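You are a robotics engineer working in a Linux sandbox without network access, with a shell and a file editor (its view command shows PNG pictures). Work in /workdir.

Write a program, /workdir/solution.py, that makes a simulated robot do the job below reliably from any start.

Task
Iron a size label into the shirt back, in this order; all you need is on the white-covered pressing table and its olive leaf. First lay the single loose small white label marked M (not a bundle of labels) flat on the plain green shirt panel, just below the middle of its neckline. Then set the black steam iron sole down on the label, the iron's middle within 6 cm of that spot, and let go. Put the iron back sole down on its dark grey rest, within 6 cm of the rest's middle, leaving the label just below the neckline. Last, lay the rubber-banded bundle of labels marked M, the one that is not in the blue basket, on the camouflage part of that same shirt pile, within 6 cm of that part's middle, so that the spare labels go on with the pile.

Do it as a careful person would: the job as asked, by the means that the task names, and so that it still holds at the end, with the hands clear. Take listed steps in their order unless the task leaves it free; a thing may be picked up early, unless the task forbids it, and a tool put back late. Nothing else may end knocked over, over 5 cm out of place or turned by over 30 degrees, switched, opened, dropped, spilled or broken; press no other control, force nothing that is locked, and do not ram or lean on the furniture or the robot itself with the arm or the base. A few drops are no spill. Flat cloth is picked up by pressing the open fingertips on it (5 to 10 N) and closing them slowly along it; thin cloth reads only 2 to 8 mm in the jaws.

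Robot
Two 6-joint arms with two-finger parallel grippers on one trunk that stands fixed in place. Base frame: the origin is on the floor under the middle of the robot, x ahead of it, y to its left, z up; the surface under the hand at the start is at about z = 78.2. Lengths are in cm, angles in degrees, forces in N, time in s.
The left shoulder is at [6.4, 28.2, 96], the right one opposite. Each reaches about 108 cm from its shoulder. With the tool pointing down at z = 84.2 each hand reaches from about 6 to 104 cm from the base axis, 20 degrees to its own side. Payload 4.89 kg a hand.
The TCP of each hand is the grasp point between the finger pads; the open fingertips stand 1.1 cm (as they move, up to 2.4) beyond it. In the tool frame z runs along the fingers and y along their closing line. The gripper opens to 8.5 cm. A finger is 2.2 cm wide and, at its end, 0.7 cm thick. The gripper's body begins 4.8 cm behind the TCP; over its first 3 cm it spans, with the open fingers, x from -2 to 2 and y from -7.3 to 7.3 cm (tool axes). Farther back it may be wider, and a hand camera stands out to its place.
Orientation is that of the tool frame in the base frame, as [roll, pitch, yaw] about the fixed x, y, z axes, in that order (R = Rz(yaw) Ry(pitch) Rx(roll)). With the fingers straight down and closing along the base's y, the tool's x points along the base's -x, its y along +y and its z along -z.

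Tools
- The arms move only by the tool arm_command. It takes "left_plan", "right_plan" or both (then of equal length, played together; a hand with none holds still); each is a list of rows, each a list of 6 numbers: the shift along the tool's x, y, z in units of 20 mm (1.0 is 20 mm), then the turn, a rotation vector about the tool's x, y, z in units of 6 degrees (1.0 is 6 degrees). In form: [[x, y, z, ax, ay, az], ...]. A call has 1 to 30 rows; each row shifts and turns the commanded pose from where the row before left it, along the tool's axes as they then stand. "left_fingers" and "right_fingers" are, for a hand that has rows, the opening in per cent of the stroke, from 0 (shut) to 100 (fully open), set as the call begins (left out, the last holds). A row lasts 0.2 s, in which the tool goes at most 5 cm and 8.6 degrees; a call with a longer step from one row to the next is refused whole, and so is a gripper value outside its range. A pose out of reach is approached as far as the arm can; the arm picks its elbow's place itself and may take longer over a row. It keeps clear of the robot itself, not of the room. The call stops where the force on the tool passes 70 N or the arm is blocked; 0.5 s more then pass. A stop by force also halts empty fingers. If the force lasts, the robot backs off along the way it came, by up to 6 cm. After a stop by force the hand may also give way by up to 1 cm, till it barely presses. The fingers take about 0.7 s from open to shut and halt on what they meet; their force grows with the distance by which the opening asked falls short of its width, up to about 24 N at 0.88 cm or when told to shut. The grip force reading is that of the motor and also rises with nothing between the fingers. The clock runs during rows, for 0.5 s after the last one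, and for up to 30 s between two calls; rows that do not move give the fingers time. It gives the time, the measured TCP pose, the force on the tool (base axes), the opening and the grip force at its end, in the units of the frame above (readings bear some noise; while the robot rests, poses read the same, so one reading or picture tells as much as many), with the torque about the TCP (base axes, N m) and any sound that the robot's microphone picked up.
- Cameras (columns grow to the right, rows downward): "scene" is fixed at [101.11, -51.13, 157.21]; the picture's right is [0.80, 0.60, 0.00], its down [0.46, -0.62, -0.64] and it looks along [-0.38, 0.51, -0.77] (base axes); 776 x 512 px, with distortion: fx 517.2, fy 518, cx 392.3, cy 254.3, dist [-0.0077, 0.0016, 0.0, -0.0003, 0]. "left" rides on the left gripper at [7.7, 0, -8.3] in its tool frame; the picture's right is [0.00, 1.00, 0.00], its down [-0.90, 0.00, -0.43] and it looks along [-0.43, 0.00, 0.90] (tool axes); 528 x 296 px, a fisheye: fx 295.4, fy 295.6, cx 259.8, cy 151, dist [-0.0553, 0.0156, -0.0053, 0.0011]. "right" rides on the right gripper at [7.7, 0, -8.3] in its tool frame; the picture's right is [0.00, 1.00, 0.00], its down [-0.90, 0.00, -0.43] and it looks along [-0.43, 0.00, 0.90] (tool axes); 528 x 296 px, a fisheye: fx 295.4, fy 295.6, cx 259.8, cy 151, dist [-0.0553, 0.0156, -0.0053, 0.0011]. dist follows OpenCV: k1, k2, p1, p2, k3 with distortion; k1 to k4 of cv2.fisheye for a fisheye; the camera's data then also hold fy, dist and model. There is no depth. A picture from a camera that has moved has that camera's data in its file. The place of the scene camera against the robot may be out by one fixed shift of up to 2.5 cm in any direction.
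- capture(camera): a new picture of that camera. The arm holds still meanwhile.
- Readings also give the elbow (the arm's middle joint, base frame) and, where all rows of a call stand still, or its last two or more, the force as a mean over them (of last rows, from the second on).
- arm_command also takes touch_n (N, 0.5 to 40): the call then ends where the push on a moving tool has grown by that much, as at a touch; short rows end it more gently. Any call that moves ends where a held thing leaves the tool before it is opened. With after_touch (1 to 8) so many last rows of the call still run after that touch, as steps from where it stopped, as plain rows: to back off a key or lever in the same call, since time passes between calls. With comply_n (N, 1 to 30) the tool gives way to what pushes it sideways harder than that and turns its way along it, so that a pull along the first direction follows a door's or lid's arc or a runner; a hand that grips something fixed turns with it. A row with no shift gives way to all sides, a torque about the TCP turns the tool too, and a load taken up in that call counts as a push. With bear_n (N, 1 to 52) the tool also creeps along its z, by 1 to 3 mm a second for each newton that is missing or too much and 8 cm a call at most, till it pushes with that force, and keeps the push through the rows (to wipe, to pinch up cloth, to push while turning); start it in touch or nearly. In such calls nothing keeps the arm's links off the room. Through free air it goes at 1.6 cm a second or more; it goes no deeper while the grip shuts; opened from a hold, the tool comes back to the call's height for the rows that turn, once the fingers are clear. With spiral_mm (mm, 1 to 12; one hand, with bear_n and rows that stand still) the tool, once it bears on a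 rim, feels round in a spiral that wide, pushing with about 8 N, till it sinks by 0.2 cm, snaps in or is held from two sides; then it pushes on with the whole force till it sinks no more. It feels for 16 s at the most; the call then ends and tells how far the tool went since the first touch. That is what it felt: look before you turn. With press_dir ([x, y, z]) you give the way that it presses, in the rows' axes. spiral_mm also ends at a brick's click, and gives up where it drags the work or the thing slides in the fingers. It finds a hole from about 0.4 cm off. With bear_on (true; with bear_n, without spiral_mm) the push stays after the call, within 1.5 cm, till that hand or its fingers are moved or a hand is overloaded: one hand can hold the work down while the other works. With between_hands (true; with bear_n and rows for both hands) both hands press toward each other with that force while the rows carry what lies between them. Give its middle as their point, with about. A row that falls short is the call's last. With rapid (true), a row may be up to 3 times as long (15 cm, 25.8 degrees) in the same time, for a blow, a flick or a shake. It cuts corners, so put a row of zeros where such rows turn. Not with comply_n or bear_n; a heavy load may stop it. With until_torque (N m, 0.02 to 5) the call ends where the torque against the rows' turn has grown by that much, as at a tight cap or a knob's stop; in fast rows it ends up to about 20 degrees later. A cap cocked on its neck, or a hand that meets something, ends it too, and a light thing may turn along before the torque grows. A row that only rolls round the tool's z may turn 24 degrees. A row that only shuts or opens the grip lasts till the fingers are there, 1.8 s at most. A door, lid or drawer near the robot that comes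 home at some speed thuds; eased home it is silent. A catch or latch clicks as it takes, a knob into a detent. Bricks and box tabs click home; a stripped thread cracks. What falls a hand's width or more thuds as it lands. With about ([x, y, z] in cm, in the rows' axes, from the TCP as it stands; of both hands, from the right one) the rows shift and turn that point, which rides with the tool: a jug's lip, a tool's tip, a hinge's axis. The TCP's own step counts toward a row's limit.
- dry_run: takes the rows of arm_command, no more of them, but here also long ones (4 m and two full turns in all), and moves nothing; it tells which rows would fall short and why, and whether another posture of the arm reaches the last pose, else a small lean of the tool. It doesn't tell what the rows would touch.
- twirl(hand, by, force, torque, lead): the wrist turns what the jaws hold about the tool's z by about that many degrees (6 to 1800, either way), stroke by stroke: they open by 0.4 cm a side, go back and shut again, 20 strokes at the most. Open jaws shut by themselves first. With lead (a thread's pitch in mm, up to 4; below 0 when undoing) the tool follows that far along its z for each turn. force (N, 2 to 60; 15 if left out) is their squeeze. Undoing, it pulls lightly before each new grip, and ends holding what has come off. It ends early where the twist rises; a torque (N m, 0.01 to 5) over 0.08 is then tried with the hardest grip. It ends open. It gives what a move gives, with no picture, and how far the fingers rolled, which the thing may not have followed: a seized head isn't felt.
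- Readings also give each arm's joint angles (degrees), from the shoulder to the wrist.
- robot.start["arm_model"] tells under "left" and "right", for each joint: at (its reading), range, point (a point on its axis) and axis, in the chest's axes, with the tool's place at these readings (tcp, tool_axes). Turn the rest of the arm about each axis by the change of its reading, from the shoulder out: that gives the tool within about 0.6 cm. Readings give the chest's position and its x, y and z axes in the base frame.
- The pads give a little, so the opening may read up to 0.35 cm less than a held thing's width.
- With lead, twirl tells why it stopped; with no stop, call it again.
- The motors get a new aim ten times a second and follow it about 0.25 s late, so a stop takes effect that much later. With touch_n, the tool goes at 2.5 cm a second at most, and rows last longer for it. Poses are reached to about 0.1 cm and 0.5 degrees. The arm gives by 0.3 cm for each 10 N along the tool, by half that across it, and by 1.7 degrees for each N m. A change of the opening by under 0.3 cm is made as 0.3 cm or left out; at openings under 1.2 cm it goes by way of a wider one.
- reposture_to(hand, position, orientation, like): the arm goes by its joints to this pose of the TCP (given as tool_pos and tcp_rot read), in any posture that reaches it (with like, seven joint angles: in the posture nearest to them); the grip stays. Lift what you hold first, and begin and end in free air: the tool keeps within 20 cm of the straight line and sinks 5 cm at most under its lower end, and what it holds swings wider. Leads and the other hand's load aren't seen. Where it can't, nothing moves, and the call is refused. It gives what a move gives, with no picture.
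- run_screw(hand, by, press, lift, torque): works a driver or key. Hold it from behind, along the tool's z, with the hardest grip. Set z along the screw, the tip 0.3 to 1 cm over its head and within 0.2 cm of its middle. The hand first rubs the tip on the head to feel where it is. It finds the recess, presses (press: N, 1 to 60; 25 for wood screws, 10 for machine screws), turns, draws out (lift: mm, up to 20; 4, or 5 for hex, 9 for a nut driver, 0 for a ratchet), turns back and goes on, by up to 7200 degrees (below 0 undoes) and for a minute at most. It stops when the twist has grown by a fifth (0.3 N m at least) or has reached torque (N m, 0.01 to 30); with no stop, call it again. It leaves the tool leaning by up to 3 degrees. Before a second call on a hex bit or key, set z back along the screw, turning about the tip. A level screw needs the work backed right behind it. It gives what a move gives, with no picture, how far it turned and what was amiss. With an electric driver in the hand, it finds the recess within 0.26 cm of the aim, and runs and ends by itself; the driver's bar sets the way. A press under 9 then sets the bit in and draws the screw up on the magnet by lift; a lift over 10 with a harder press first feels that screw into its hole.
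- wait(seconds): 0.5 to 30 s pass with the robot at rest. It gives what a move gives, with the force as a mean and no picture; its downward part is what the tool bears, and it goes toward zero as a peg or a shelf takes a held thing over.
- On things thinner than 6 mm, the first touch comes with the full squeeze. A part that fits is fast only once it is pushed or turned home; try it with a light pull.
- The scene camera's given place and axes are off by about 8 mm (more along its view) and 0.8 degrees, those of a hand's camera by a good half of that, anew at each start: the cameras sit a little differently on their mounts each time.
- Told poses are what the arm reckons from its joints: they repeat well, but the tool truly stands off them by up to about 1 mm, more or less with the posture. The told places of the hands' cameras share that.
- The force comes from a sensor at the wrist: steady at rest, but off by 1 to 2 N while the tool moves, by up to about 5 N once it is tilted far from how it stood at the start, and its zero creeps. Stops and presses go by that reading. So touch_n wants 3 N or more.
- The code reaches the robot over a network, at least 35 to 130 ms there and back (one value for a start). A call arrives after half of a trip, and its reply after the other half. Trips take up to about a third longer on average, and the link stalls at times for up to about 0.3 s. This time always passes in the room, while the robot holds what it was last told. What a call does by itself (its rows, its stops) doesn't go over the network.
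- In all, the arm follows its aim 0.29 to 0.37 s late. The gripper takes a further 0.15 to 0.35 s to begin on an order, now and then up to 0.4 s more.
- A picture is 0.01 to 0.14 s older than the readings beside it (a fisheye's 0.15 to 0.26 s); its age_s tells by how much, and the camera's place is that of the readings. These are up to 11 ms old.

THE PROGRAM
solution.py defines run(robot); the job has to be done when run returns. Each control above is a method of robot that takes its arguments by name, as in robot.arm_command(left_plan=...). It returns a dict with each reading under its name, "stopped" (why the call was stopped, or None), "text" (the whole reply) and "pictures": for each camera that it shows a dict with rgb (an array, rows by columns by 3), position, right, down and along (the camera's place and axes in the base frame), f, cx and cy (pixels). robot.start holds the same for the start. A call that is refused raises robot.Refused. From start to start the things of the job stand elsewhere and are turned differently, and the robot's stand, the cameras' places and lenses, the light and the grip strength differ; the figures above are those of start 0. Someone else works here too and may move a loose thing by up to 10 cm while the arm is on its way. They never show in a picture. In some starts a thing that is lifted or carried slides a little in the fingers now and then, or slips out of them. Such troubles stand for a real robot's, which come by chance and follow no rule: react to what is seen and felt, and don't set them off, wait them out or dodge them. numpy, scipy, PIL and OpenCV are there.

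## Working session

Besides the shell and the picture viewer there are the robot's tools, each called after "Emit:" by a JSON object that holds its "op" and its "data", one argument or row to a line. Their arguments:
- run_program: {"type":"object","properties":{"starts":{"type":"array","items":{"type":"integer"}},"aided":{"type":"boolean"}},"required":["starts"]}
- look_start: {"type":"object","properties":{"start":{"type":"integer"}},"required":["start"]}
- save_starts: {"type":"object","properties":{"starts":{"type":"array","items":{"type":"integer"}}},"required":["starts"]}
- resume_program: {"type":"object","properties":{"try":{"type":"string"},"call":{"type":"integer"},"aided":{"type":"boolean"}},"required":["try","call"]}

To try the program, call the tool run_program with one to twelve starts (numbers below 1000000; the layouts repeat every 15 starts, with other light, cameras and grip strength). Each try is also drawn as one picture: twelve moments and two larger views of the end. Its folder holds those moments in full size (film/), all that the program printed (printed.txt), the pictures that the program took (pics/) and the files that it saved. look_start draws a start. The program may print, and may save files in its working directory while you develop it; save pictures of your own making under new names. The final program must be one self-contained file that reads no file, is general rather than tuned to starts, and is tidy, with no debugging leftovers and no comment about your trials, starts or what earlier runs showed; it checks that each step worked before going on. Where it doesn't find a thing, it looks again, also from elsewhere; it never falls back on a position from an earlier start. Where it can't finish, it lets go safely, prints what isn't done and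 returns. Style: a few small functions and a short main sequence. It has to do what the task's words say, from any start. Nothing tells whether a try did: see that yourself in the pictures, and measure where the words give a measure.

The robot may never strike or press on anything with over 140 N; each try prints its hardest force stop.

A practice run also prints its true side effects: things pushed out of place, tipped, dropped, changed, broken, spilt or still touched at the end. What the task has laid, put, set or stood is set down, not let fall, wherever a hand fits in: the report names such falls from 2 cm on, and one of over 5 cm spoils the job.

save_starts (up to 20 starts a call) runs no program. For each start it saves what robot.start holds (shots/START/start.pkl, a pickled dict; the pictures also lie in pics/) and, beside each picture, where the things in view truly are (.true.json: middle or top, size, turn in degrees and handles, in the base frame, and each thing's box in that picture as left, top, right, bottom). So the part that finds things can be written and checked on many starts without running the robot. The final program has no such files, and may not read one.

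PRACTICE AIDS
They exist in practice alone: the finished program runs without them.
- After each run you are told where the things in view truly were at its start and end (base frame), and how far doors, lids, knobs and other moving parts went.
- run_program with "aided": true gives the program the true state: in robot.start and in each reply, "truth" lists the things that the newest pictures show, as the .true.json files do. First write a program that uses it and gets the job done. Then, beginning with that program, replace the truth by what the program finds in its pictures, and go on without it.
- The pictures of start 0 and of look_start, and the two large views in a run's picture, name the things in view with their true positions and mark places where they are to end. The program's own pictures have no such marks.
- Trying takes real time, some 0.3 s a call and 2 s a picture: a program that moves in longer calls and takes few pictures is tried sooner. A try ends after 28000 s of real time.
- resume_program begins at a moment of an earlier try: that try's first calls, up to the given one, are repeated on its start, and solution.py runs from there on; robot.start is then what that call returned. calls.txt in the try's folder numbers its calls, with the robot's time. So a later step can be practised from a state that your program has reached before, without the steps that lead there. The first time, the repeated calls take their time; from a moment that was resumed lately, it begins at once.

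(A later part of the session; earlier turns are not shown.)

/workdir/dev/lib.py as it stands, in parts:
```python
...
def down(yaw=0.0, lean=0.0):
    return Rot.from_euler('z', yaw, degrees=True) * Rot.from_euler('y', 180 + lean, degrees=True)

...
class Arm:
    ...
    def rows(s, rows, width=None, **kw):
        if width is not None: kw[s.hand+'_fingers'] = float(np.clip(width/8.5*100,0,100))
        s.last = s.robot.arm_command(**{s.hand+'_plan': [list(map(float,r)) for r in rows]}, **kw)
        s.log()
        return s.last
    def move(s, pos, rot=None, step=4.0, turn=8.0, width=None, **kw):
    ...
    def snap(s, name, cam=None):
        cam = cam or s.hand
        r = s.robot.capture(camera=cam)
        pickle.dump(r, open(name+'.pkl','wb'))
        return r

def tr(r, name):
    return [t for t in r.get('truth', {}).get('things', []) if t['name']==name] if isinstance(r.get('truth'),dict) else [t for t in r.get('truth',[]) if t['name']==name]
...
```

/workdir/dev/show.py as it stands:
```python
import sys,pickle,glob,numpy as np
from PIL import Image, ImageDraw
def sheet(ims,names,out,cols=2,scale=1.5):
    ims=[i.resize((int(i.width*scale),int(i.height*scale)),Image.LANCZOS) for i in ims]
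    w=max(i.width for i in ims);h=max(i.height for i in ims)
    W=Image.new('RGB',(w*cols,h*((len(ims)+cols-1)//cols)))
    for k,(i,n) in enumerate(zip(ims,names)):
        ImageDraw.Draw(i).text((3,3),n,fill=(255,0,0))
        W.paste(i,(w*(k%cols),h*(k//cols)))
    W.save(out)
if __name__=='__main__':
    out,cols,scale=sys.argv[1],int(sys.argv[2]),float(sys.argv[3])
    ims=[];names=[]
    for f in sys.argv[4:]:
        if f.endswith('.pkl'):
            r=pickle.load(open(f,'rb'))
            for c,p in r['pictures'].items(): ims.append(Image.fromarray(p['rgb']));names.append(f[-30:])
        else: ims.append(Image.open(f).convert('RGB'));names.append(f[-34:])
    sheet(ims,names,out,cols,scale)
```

Emit:
{"op": "run_program", "data": {
  "starts": [0],
  "aided": true
}}

```text
start 0: the program ran to its end; ended at 40 s after 34 calls; force stops 0; side effects: none; picture: runs/003_start0/film.png
truly, at the start (base frame, cm): size label middle [38.0, 15.0, 78.0], its own corners [[35.0, 16.2, 78.0], [38.9, 11.9, 78.0], [41.0, 13.8, 78.0], [37.1, 18.1, 78.0]], 100% lying open; panel neck area top [80.0, 26.3, 78.0], turned -90.0 degrees; steam iron middle [81.2, -16.0, 86.3], turned 17.0 degrees; pressing table top [96.0, 40.0, 78.0], turned -90.0 degrees; iron rest middle [81.6, -15.6, 78.6], turned -82.0 degrees; rubber-banded label bundle middle [22.6, -7.7, 78.8], turned -31.0 degrees; shirt back panel middle [67.3, 26.8, 78.2], its own corners [[48.4, 54.3, 78.2], [49.9, -1.2, 78.2], [84.6, 1.2, 78.2], [77.6, 46.3, 78.3]], 100% lying open; shirt back panel middle [67.7, 27.7, 78.0], its own corners [[47.9, 56.2, 78.0], [50.4, -2.3, 78.0], [85.4, 1.4, 78.0], [82.6, 56.3, 78.0]], 100% lying open; shirt back panel middle [67.9, 26.1, 78.1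], its own corners [[49.2, 55.6, 78.1], [50.1, -4.2, 78.0], [85.5, -1.1, 78.0], [83.1, 54.2, 78.1]], 100% lying open; shirt back panel middle [59.0, 25.9, 78.3], its own corners [[49.4, 54.8, 78.3], [50.0, -2.5, 78.2], [53.8, -0.6, 78.4], [61.1, 42.0, 78.5]], 57% lying open; iron heat dial middle [78.7, -12.6, 87.1], turned to 180.0 degrees (shut 0.0, open 240.0); steam button middle [83.5, -9.6, 91.8], slid to -0.0 (shut 0.0, open 0.4); eraser middle [97.5, 41.2, 78.6], turned -52.0 degrees; loose paper leaf middle [82.6, -14.8, 78.0], its own corners [[67.4, -5.1, 78.0], [68.6, -26.1, 78.0], [97.8, -24.5, 78.0], [96.6, -3.5, 78.0]], 100% lying open; loose paper leaf middle [82.6, -15.3, 78.0], its own corners [[67.3, -6.4, 78.1], [68.8, -26.4, 78.0], [97.9, -24.2, 78.0], [96.4, -4.3, 78.0]], 100% lying open; loose paper leaf middle [82.6, -15.9, 78.1], its own corners [[67.6, -7.2, 78.1], [68.4, -25.9, 78.0], [97.6, -24.7, 78.1], [96.8, -5.9, 78.1]], 100% lying open
truly, at the end (base frame, cm): size label middle [80.0, 26.7, 78.6], its own corners [[78.7, 28.9, 78.4], [78.7, 24.5, 78.4], [81.5, 24.5, 78.4], [81.5, 28.9, 78.4]], 91% lying open; panel neck area top [80.0, 26.3, 78.0], turned -90.0 degrees; steam iron middle [81.2, -16.0, 86.3], turned 17.0 degrees; pressing table top [96.0, 40.0, 78.0], turned -90.0 degrees; iron rest middle [81.6, -15.6, 78.6], turned -82.0 degrees; rubber-banded label bundle middle [22.6, -7.7, 78.8], turned -31.0 degrees; shirt back panel middle [67.9, 26.1, 78.1], its own corners [[49.2, 55.6, 78.1], [50.1, -4.2, 78.0], [85.5, -1.1, 78.0], [83.1, 54.2, 78.1]], 100% lying open; shirt back panel middle [67.7, 27.7, 78.0], its own corners [[47.9, 56.2, 78.0], [50.4, -2.3, 78.0], [85.4, 1.4, 78.0], [82.6, 56.3, 78.0]], 100% lying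 open; shirt back panel middle [67.3, 26.8, 78.2], its own corners [[48.4, 54.3, 78.2], [49.9, -1.2, 78.2], [84.6, 1.2, 78.2], [77.6, 46.3, 78.3]], 100% lying open; label cup middle [100.5, 20.0, 80.4], turned -90.0 degrees; shirt back panel middle [59.0, 25.9, 78.3], its own corners [[49.4, 54.8, 78.3], [50.0, -2.5, 78.2], [53.8, -0.6, 78.4], [61.1, 42.0, 78.5]], 57% lying open; eraser middle [97.5, 41.2, 78.6], turned -52.0 degrees; binder clip handle middle [109.3, 27.0, 79.7], turned to -0.0 degrees (shut 0.0, open 36.0); binder clip middle [109.3, 26.7, 79.2], turned 6.0 degrees; iron heat dial middle [78.7, -12.6, 87.1], turned to 180.0 degrees (shut 0.0, open 240.0); lighter trigger middle [110.9, 23.3, 79.0], slid to -0.0 (shut 0.0, open 0.5)
truly, parts that move: iron heat dial turns from 0 (shut) to 240 (open) degrees: 180 at the start, 180 to 180 on the way, 180 at the end; steam button slides from 0 (shut) to 4 (open) mm: -0 at the start, -0 to -0 on the way, -0 at the end; binder clip handle turns from 0 (shut) to 36 (open) degrees: -0 at the start, -0 to -0 on the way, -0 at the end; lighter trigger slides from 0 (shut) to 5 (open) mm: -0 at the start, -0 to -0 on the way, -0 at the end
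far along as the tool got ["stopped in row 7 (left hand): the force on the tool changed by as much as was asked; the commanded pose now lies on the row's line, as far along as the tool got"]
a5 [{'name': 'size label', 'centre': [80.0, 26.3, 78.5], 'corners': [[81.4, 24.9, 78.3], [81.4, 27.8, 78.3], [78.6, 27.8, 78.3], [78.6, 24.9, 78.3]], 'top_z': 79.7, 'own_corners': [[78.6, 27.8, 78.3], [78.6, 24.9, 78.3], [81.4, 24.9, 78.3], [81.4, 27.8, 78.3]], 'lies_open': 0.61}]
 t 31.3 left [80.01, 26.3, 80.72] [179.9, -0.2, 179.8] F [-0.1, 0.0, 1.3] T [-0.01, -0.02, 0.02] w 1.17 0.1 stop None []
a6_12 [{'name': 'size label', 'centre': [80.0, 26.3, 78.5], 'corners': [[81.4, 24.4, 78.3], [81.4, 28.3, 78.3], [78.6, 28.3, 78.3], [78.6, 24.4, 78.3]], 'top_z': 79.6, 'own_corners': [[78.6, 28.3, 78.3], [78.6, 24.4, 78.3], [81.4, 24.4, 78.3], [81.4, 28.3, 78.3]], 'lies_open': 0.76}]
 t 33.0 left [80.0, 26.3, 80.68] [-179.8, 0.1, 179.8] F [-0.3, -0.4, 2.2] T [0.02, -0.06, 0.02] w 2.35 0.0 stop None []
a6_24 [{'name': 'size label', 'centre': [80.0, 26.4, 78.5], 'corners': [[81.4, 23.9, 78.3], [81.4, 28.8, 78.3], [78.7, 28.8, 78.2], [78.6, 23.9, 78.3]], 'top_z': 79.3, 'own_corners': [[78.7, 28.8, 78.2], [78.6, 23.9, 78.3], [81.4, 23.9, 78.3], [81.4, 28.8, 78.3]], 'lies_open': 0.98}]
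 t 34.8 left [80.0, 26.3, 80.68] [-179.8, 0.1, 179.8] F [-0.4, -0.4, 0.3] T [0.04, -0.06, 0.01] w 3.63 0.1 stop None []
a6_36 [{'name': 'size label', 'centre': [80.1, 26.7, 78.6], 'corners': [[81.5, 24.5, 78.5], [81.4, 28.9, 78.3], [78.6, 28.9, 78.3], [78.7, 24.5, 78.4]], 'top_z': 79.5, 'own_corners': [[78.6, 28.9, 78.3], [78.7, 24.5, 78.4], [81.5, 24.5, 78.5], [81.4, 28.9, 78.3]], 'lies_open': 0.91}]
 t 37.1 left [79.96, 26.28, 88.17] [179.8, -0.1, -179.7] F [-0.5, -0.1, -0.5] T [0.0, -0.08, -0.01] w 3.63 0.1 stop None []
a7 [{'name': 'size label', 'centre': [80.0, 26.7, 78.6], 'corners': [[81.5, 24.5, 78.4], [81.5, 28.9, 78.4], [78.7, 28.9, 78.4], [78.7, 24.5, 78.4]], 'top_z': 79.5, 'own_corners': [[78.7, 28.9, 78.4], [78.7, 24.5, 78.4], [81.5, 24.5, 78.4], [81.5, 28.9, 78.4]], 'lies_open': 0.91}]
 t 39.9 left [79.95, 26.27, 88.17] [179.8, -0.1, -179.7] F [-0.2, -0.4, -0.3] T [0.04, -0.03, 0.0] w 3.63 0.0 stop None []
a8 [{'name': 'size label', 'centre': [80.0, 26.7, 78.6], 'corners': [[81.5, 24.5, 78.4], [81.5, 28.9, 78.4], [78.7, 28.9, 78.4], [78.7, 24.5, 78.4]], 'top_z': 79.5, 'own_corners': [[78.7, 28.9, 78.4], [78.7, 24.5, 78.4], [81.5, 24.5, 78.4], [81.5, 28.9, 78.4]], 'lies_open': 0.91}]
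```

```bash
cd /workdir; D=runs/003_start0; sed "s/'name': 'size label', //; s/'corners.*'top_z/'top_z/" $D/printed.txt | cut -c1-330 | head -24;  python3 dev/show.py pics/v.png 3 1 $D/a*.pkl
```

```text
 t 2.7 left [37.98, 15.0, 86.01] [180.0, 0.2, -137.7] F [-0.2, -0.1, 0.4] T [0.01, -0.03, 0.0] w 3.61 0.0 stop None []
a0 [{'centre': [38.0, 15.0, 78.0], 'top_z': 78.0, 'own_corners': [[35.0, 16.2, 78.0], [38.9, 11.9, 78.0], [41.0, 13.8, 78.0], [37.1, 18.1, 78.0]], 'lies_open': 1.0}]
 t 4.1 left [38.01, 14.99, 81.22] [-180.0, -0.2, -137.7] F [-0.5, 0.1, 0.5] T [-0.02, -0.07, 0.0] w 3.61 0.0 stop None []
 t 5.7 left [38.03, 14.99, 80.4] [179.9, -0.4, -137.7] F [-0.1, -0.1, 1.3] T [0.0, -0.03, 0.0] w 3.61 0.0 stop stopped in row 5 (left hand): the force on the tool changed by as much as was asked; the commanded pose now lies on the row's line, as far along as the tool got ["stopped in row 5 (left hand): the force on the tool chan
a1 [{'centre': [38.0, 15.0, 78.0], 'top_z': 78.0, 'own_corners': [[35.0, 16.2, 78.0], [38.9, 11.9, 78.0], [41.0, 13.8, 78.0], [37.1, 18.1, 78.0]], 'lies_open': 1.0}]
 t 7.5 left [38.04, 14.98, 80.38] [180.0, -0.3, -137.7] F [-2.3, 1.3, 10.3] T [-0.02, 0.02, 0.0] w 3.61 0.6 stop None []
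 t 9.9 left [38.05, 15.01, 80.44] [-179.9, -0.2, -138.1] F [-2.1, -0.2, 10.8] T [0.02, 0.01, 0.03] w 2.97 0.0 stop None []
a2_30 [{'centre': [38.0, 15.0, 78.2], 'top_z': 79.0, 'own_corners': [[35.3, 16.0, 78.0], [38.7, 12.2, 78.0], [40.8, 14.0, 78.0], [37.4, 17.9, 78.0]], 'lies_open': 1.0}]
 t 11.7 left [37.99, 15.02, 80.5] [179.9, -0.3, -138.0] F [-1.6, 0.9, 0.3] T [-0.09, -0.16, 0.02] w 2.4 0.3 stop None []
a2_24 [{'centre': [38.1, 15.0, 78.2], 'top_z': 79.1, 'own_corners': [[35.4, 15.9, 78.0], [38.8, 12.2, 78.0], [40.8, 14.2, 78.0], [37.5, 17.7, 78.0]], 'lies_open': 0.97}]
 t 13.4 left [37.96, 15.0, 80.51] [-180.0, -0.2, -138.0] F [-1.2, 0.4, 1.0] T [-0.06, -0.13, 0.01] w 1.76 0.0 stop None []
a2_18 [{'centre': [38.0, 15.0, 78.3], 'top_z': 79.1, 'own_corners': [[35.3, 15.8, 78.0], [38.6, 12.3, 78.0], [40.7, 14.2, 78.0], [37.4, 17.7, 78.0]], 'lies_open': 0.96}]
 t 15.2 left [37.99, 14.96, 80.52] [-180.0, -0.2, -138.0] F [0.5, -0.1, 1.5] T [-0.02, 0.01, 0.01] w 1.17 0.0 stop None []
a2_12 [{'centre': [38.0, 15.0, 78.3], 'top_z': 79.3, 'own_corners': [[35.5, 15.6, 78.0], [38.4, 12.5, 78.0], [40.5, 14.4, 78.0], [37.6, 17.4, 78.0]], 'lies_open': 0.86}]
 t 21.4 left [38.0, 14.97, 80.51] [179.9, -0.2, -138.0] F [-1.0, 0.4, -0.2] T [-0.06, -0.13, 0.02] w 0.15 2.2 stop None []
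a2_00 [{'centre': [38.0, 15.0, 78.3], 'top_z': 79.5, 'own_corners': [[36.0, 15.1, 78.0], [38.0, 12.9, 78.0], [40.1, 14.8, 78.0], [38.1, 17.0, 78.0]], 'lies_open': 0.6}]
 t 23.3 left [37.98, 15.01, 85.91] [-180.0, -0.2, -138.0] F [0.5, 0.2, 0.4] T [-0.05, 0.04, -0.01] w 0.15 2.6 stop None []
a3 [{'centre': [38.0, 15.0, 83.5], 'top_z': 84.9, 'own_corners': [[36.1, 15.0, 82.7], [37.8, 13.1, 82.7], [39.9, 15.0, 82.7], [38.1, 16.9, 82.7]], 'lies_open': 0.53}]
 t 26.3 left [80.01, 26.45, 86.44] [-180.0, 0.3, -179.7] F [-0.4, -0.3, -0.1] T [0.01, -0.07, 0.01] w 0.15 2.6 stop None []
a4 [{'centre': [80.1, 26.5, 84.0], 'top_z': 85.4, 'own_corners': [[78.7, 27.8, 83.2], [78.7, 25.2, 83.2], [81.5, 25.2, 83.3], [81.5, 27.8, 83.3]], 'lies_open': 0.53}]
 t 27.5 left [80.0, 26.3, 82.2] [179.8, -0.2, 179.8] F [0.2, 0.0, 0.8] T [-0.01, 0.02, 0.02] w 0.15 2.6 stop None []
 t 29.5 left [80.01, 26.3, 80.68] [179.8, -0.2, 179.8] F [-0.1, 0.1, 2.1] T [-0.02, 0.02, 0.02] w 0.15 2.4 stop stopped in row 7 (left hand): the force on the tool changed by as much as was asked; the commanded pose now lies on the row's line, as far along as the tool got ["stopped in row 7 (left hand): the force on the tool cha
a5 [{'centre': [80.0, 26.3, 78.5], 'top_z': 79.7, 'own_corners': [[78.6, 27.8, 78.3], [78.6, 24.9, 78.3], [81.4, 24.9, 78.3], [81.4, 27.8, 78.3]], 'lies_open': 0.61}]
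 t 31.3 left [80.01, 26.3, 80.72] [179.9, -0.2, 179.8] F [-0.1, 0.0, 1.3] T [-0.01, -0.02, 0.02] w 1.17 0.1 stop None []
```

View /workdir/pics/v.png

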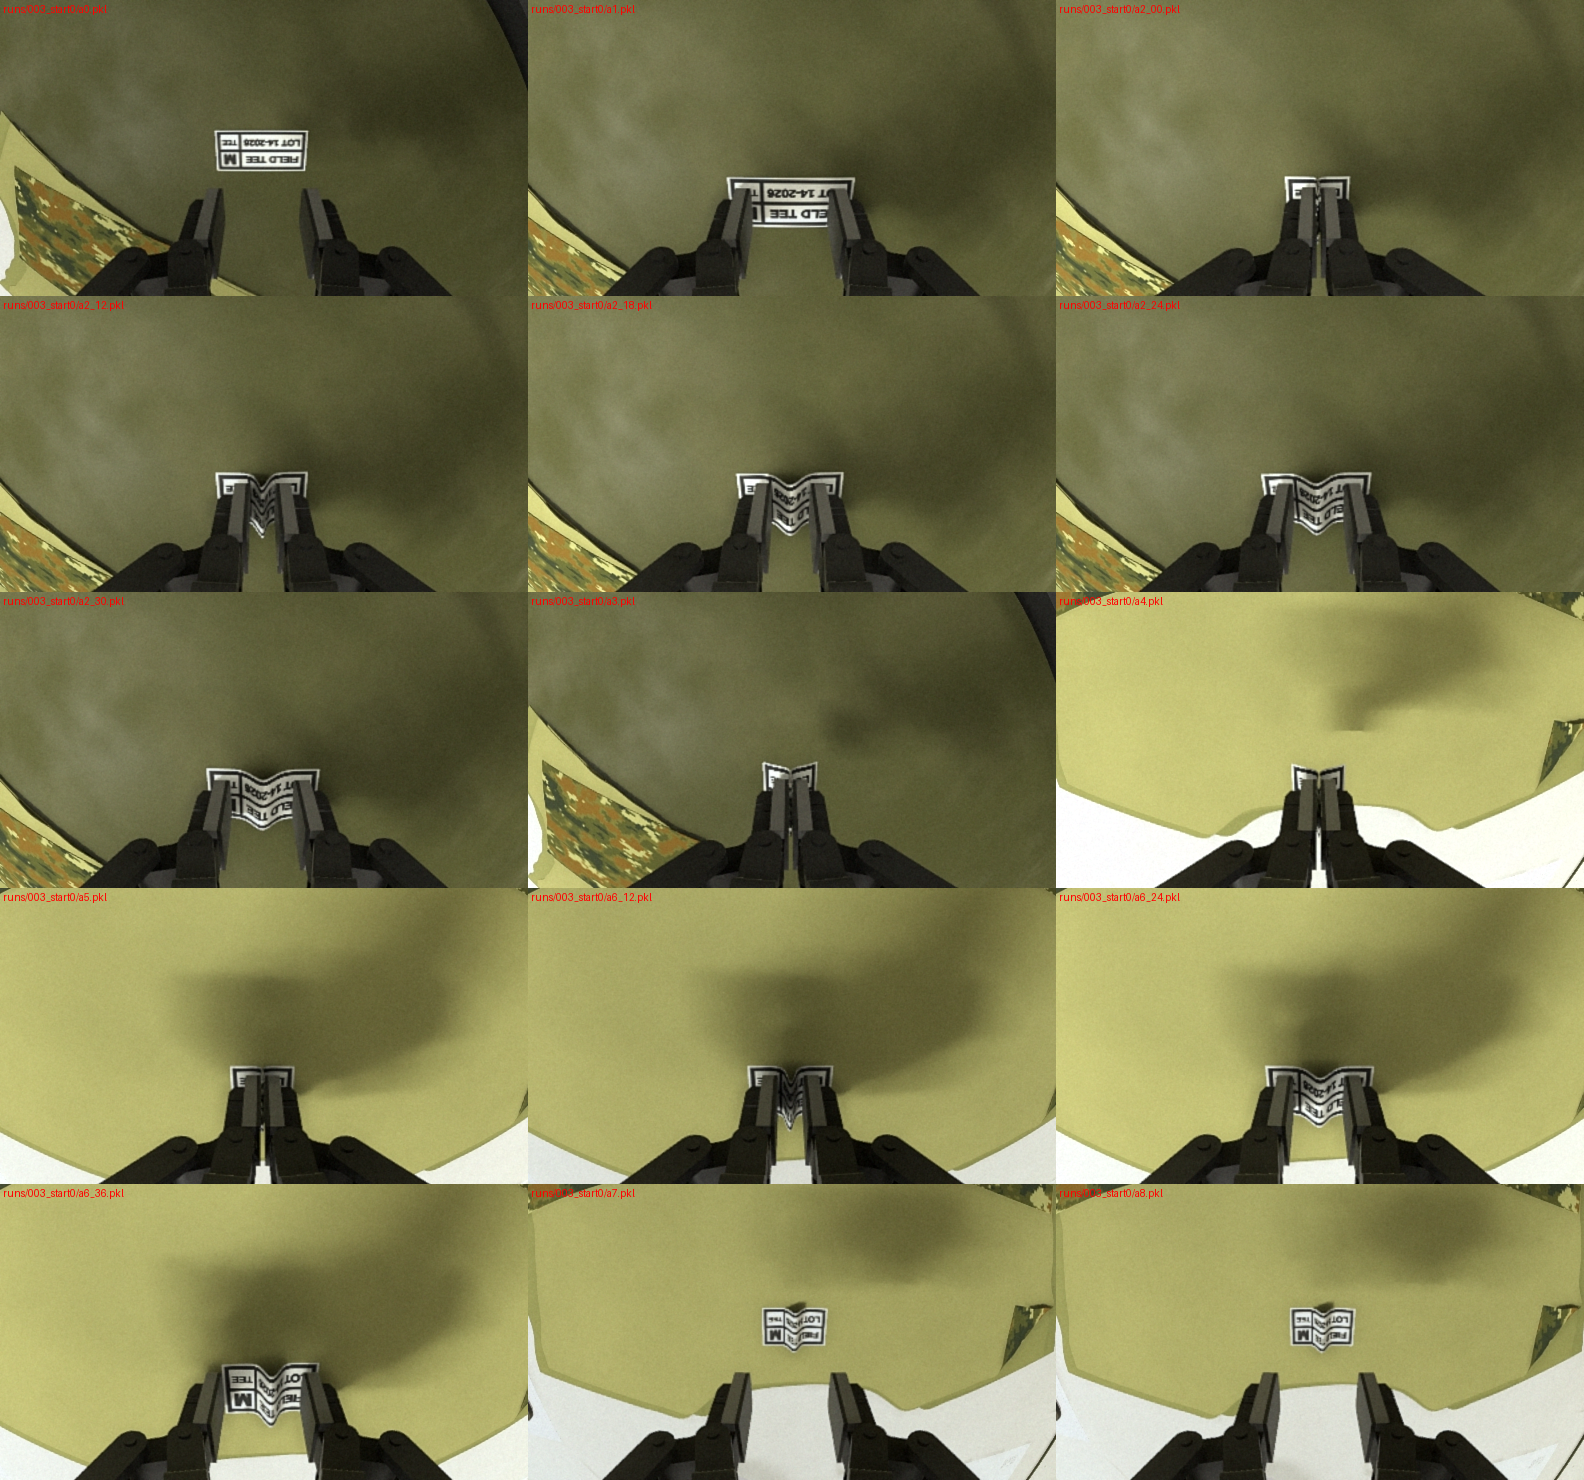

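```bash
cd /workdir; cat >> dev/lib.py <<'E'
KEYS={66.54:0,63.15:1,64.05:2,50.17:3,56.84:4,52.42:5,52.18:6,57.2:7,69.24:8,51.72:9,57.82:10,56.74:11,58.82:12,58.88:13,67.69:14,50.56:15,50.19:16,60.18:17,67.77:18,53.56:19}
def lab(r,n=''):
    t=tr(r,'size label')
    if not t: print('##',n,'label unseen'); return None
    t=t[0]; k=np.array(t['own_corners'])
    print('##',n,'c',t['centre'],'top',t['top_z'],'len %.1f wid %.1f'%(np.linalg.norm(k[1]-k[0]),np.linalg.norm(k[2]-k[1])),'cz',k[:,2],'open',t['lies_open'])
    return t
E
sed -i "s/'stop', L\['stopped'\], \[l for l in L\['text'\].split('\\\\n') if not/'stop', (L['stopped'] or '')[:60], [l[:150] for l in L['text'].split('\\\\n') if l!=L['stopped'] and not/" dev/lib.py; grep -n "print(tag" dev/lib.py
cat > dev/e3.py <<'E'
def run(robot):
    L, R = Arm(robot,'left'), Arm(robot,'right')
    v=KEYS[robot.start['left_tool_pos'][0]]
    w0,w1,across={0:(3.6,0,0),1:(3.6,0.6,0),2:(2.0,0,0),3:(1.5,0,1),4:(4.4,1.2,0)}[v]
    t=tr(robot.start,'size label')[0]
    c=np.array(t['centre']); k=np.array(t['own_corners']); e=k[1]-k[0]
    a=np.degrees(np.arctan2(e[1],e[0]))+90*across
    yaw=(a-90+90)%180-90
    g=np.array(tr(robot.start,'panel neck area')[0]['top'])+[0,0,.2]
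    def see(n): return lab(L.snap(n),n)
    L.move(c+[0,0,8], down(yaw), width=w0)
    L.move(c+[0,0,3.2], down(yaw))
    L.move(c+[0,0,0.5], down(yaw), step=0.3, touch_n=4)
    L.rows([Z]*3, bear_n=7)
    L.rows([Z]*5, width=w1, bear_n=7); see('a2')
    L.move(c+[0,0,8], down(yaw), step=1); see('a3')
    L.move(g+[0,0,8], down(0)); see('a4')
    L.move(g+[0,0,3.5], down(0))
    L.move(g+[0,0,1], down(0), step=0.3, touch_n=3)
    L.rows([Z]*3, bear_n=5)
    L.rows([Z]*5, width=w0+.4, bear_n=5); see('a6')
    L.move(g+[0,0,7], down(0), step=1); t=see('a7')
    p=np.array(t['centre']); p[2]=78.2
    L.move(p+[0,0,4.5], down(0), width=0)
    L.move(p+[0,0,1], down(0), step=0.3, touch_n=6)
    L.rows([Z]*5, bear_n=15); see('a8')
    L.move(g+[0,0,7], down(0), step=1); t=see('a9')
E
cat dev/lib.py dev/e3.py > solution.py
```

```text
34:        print(tag, 't',L.get('time'), h, L[h+'_tool_pos'], L[h+'_tcp_rot'], 'F', L[h+'_force'], 'T', L[h+'_ft_torque'], 'w', L[h+'_grip_width'], L[h+'_finger_force'], 'stop', (L['stopped'] or '')[:60], [l[:150] for l in L['text'].split('\n') if l!=L['stopped'] and not l.startswith(('left_','right_','time','chest','left joints','right joints'))])
```

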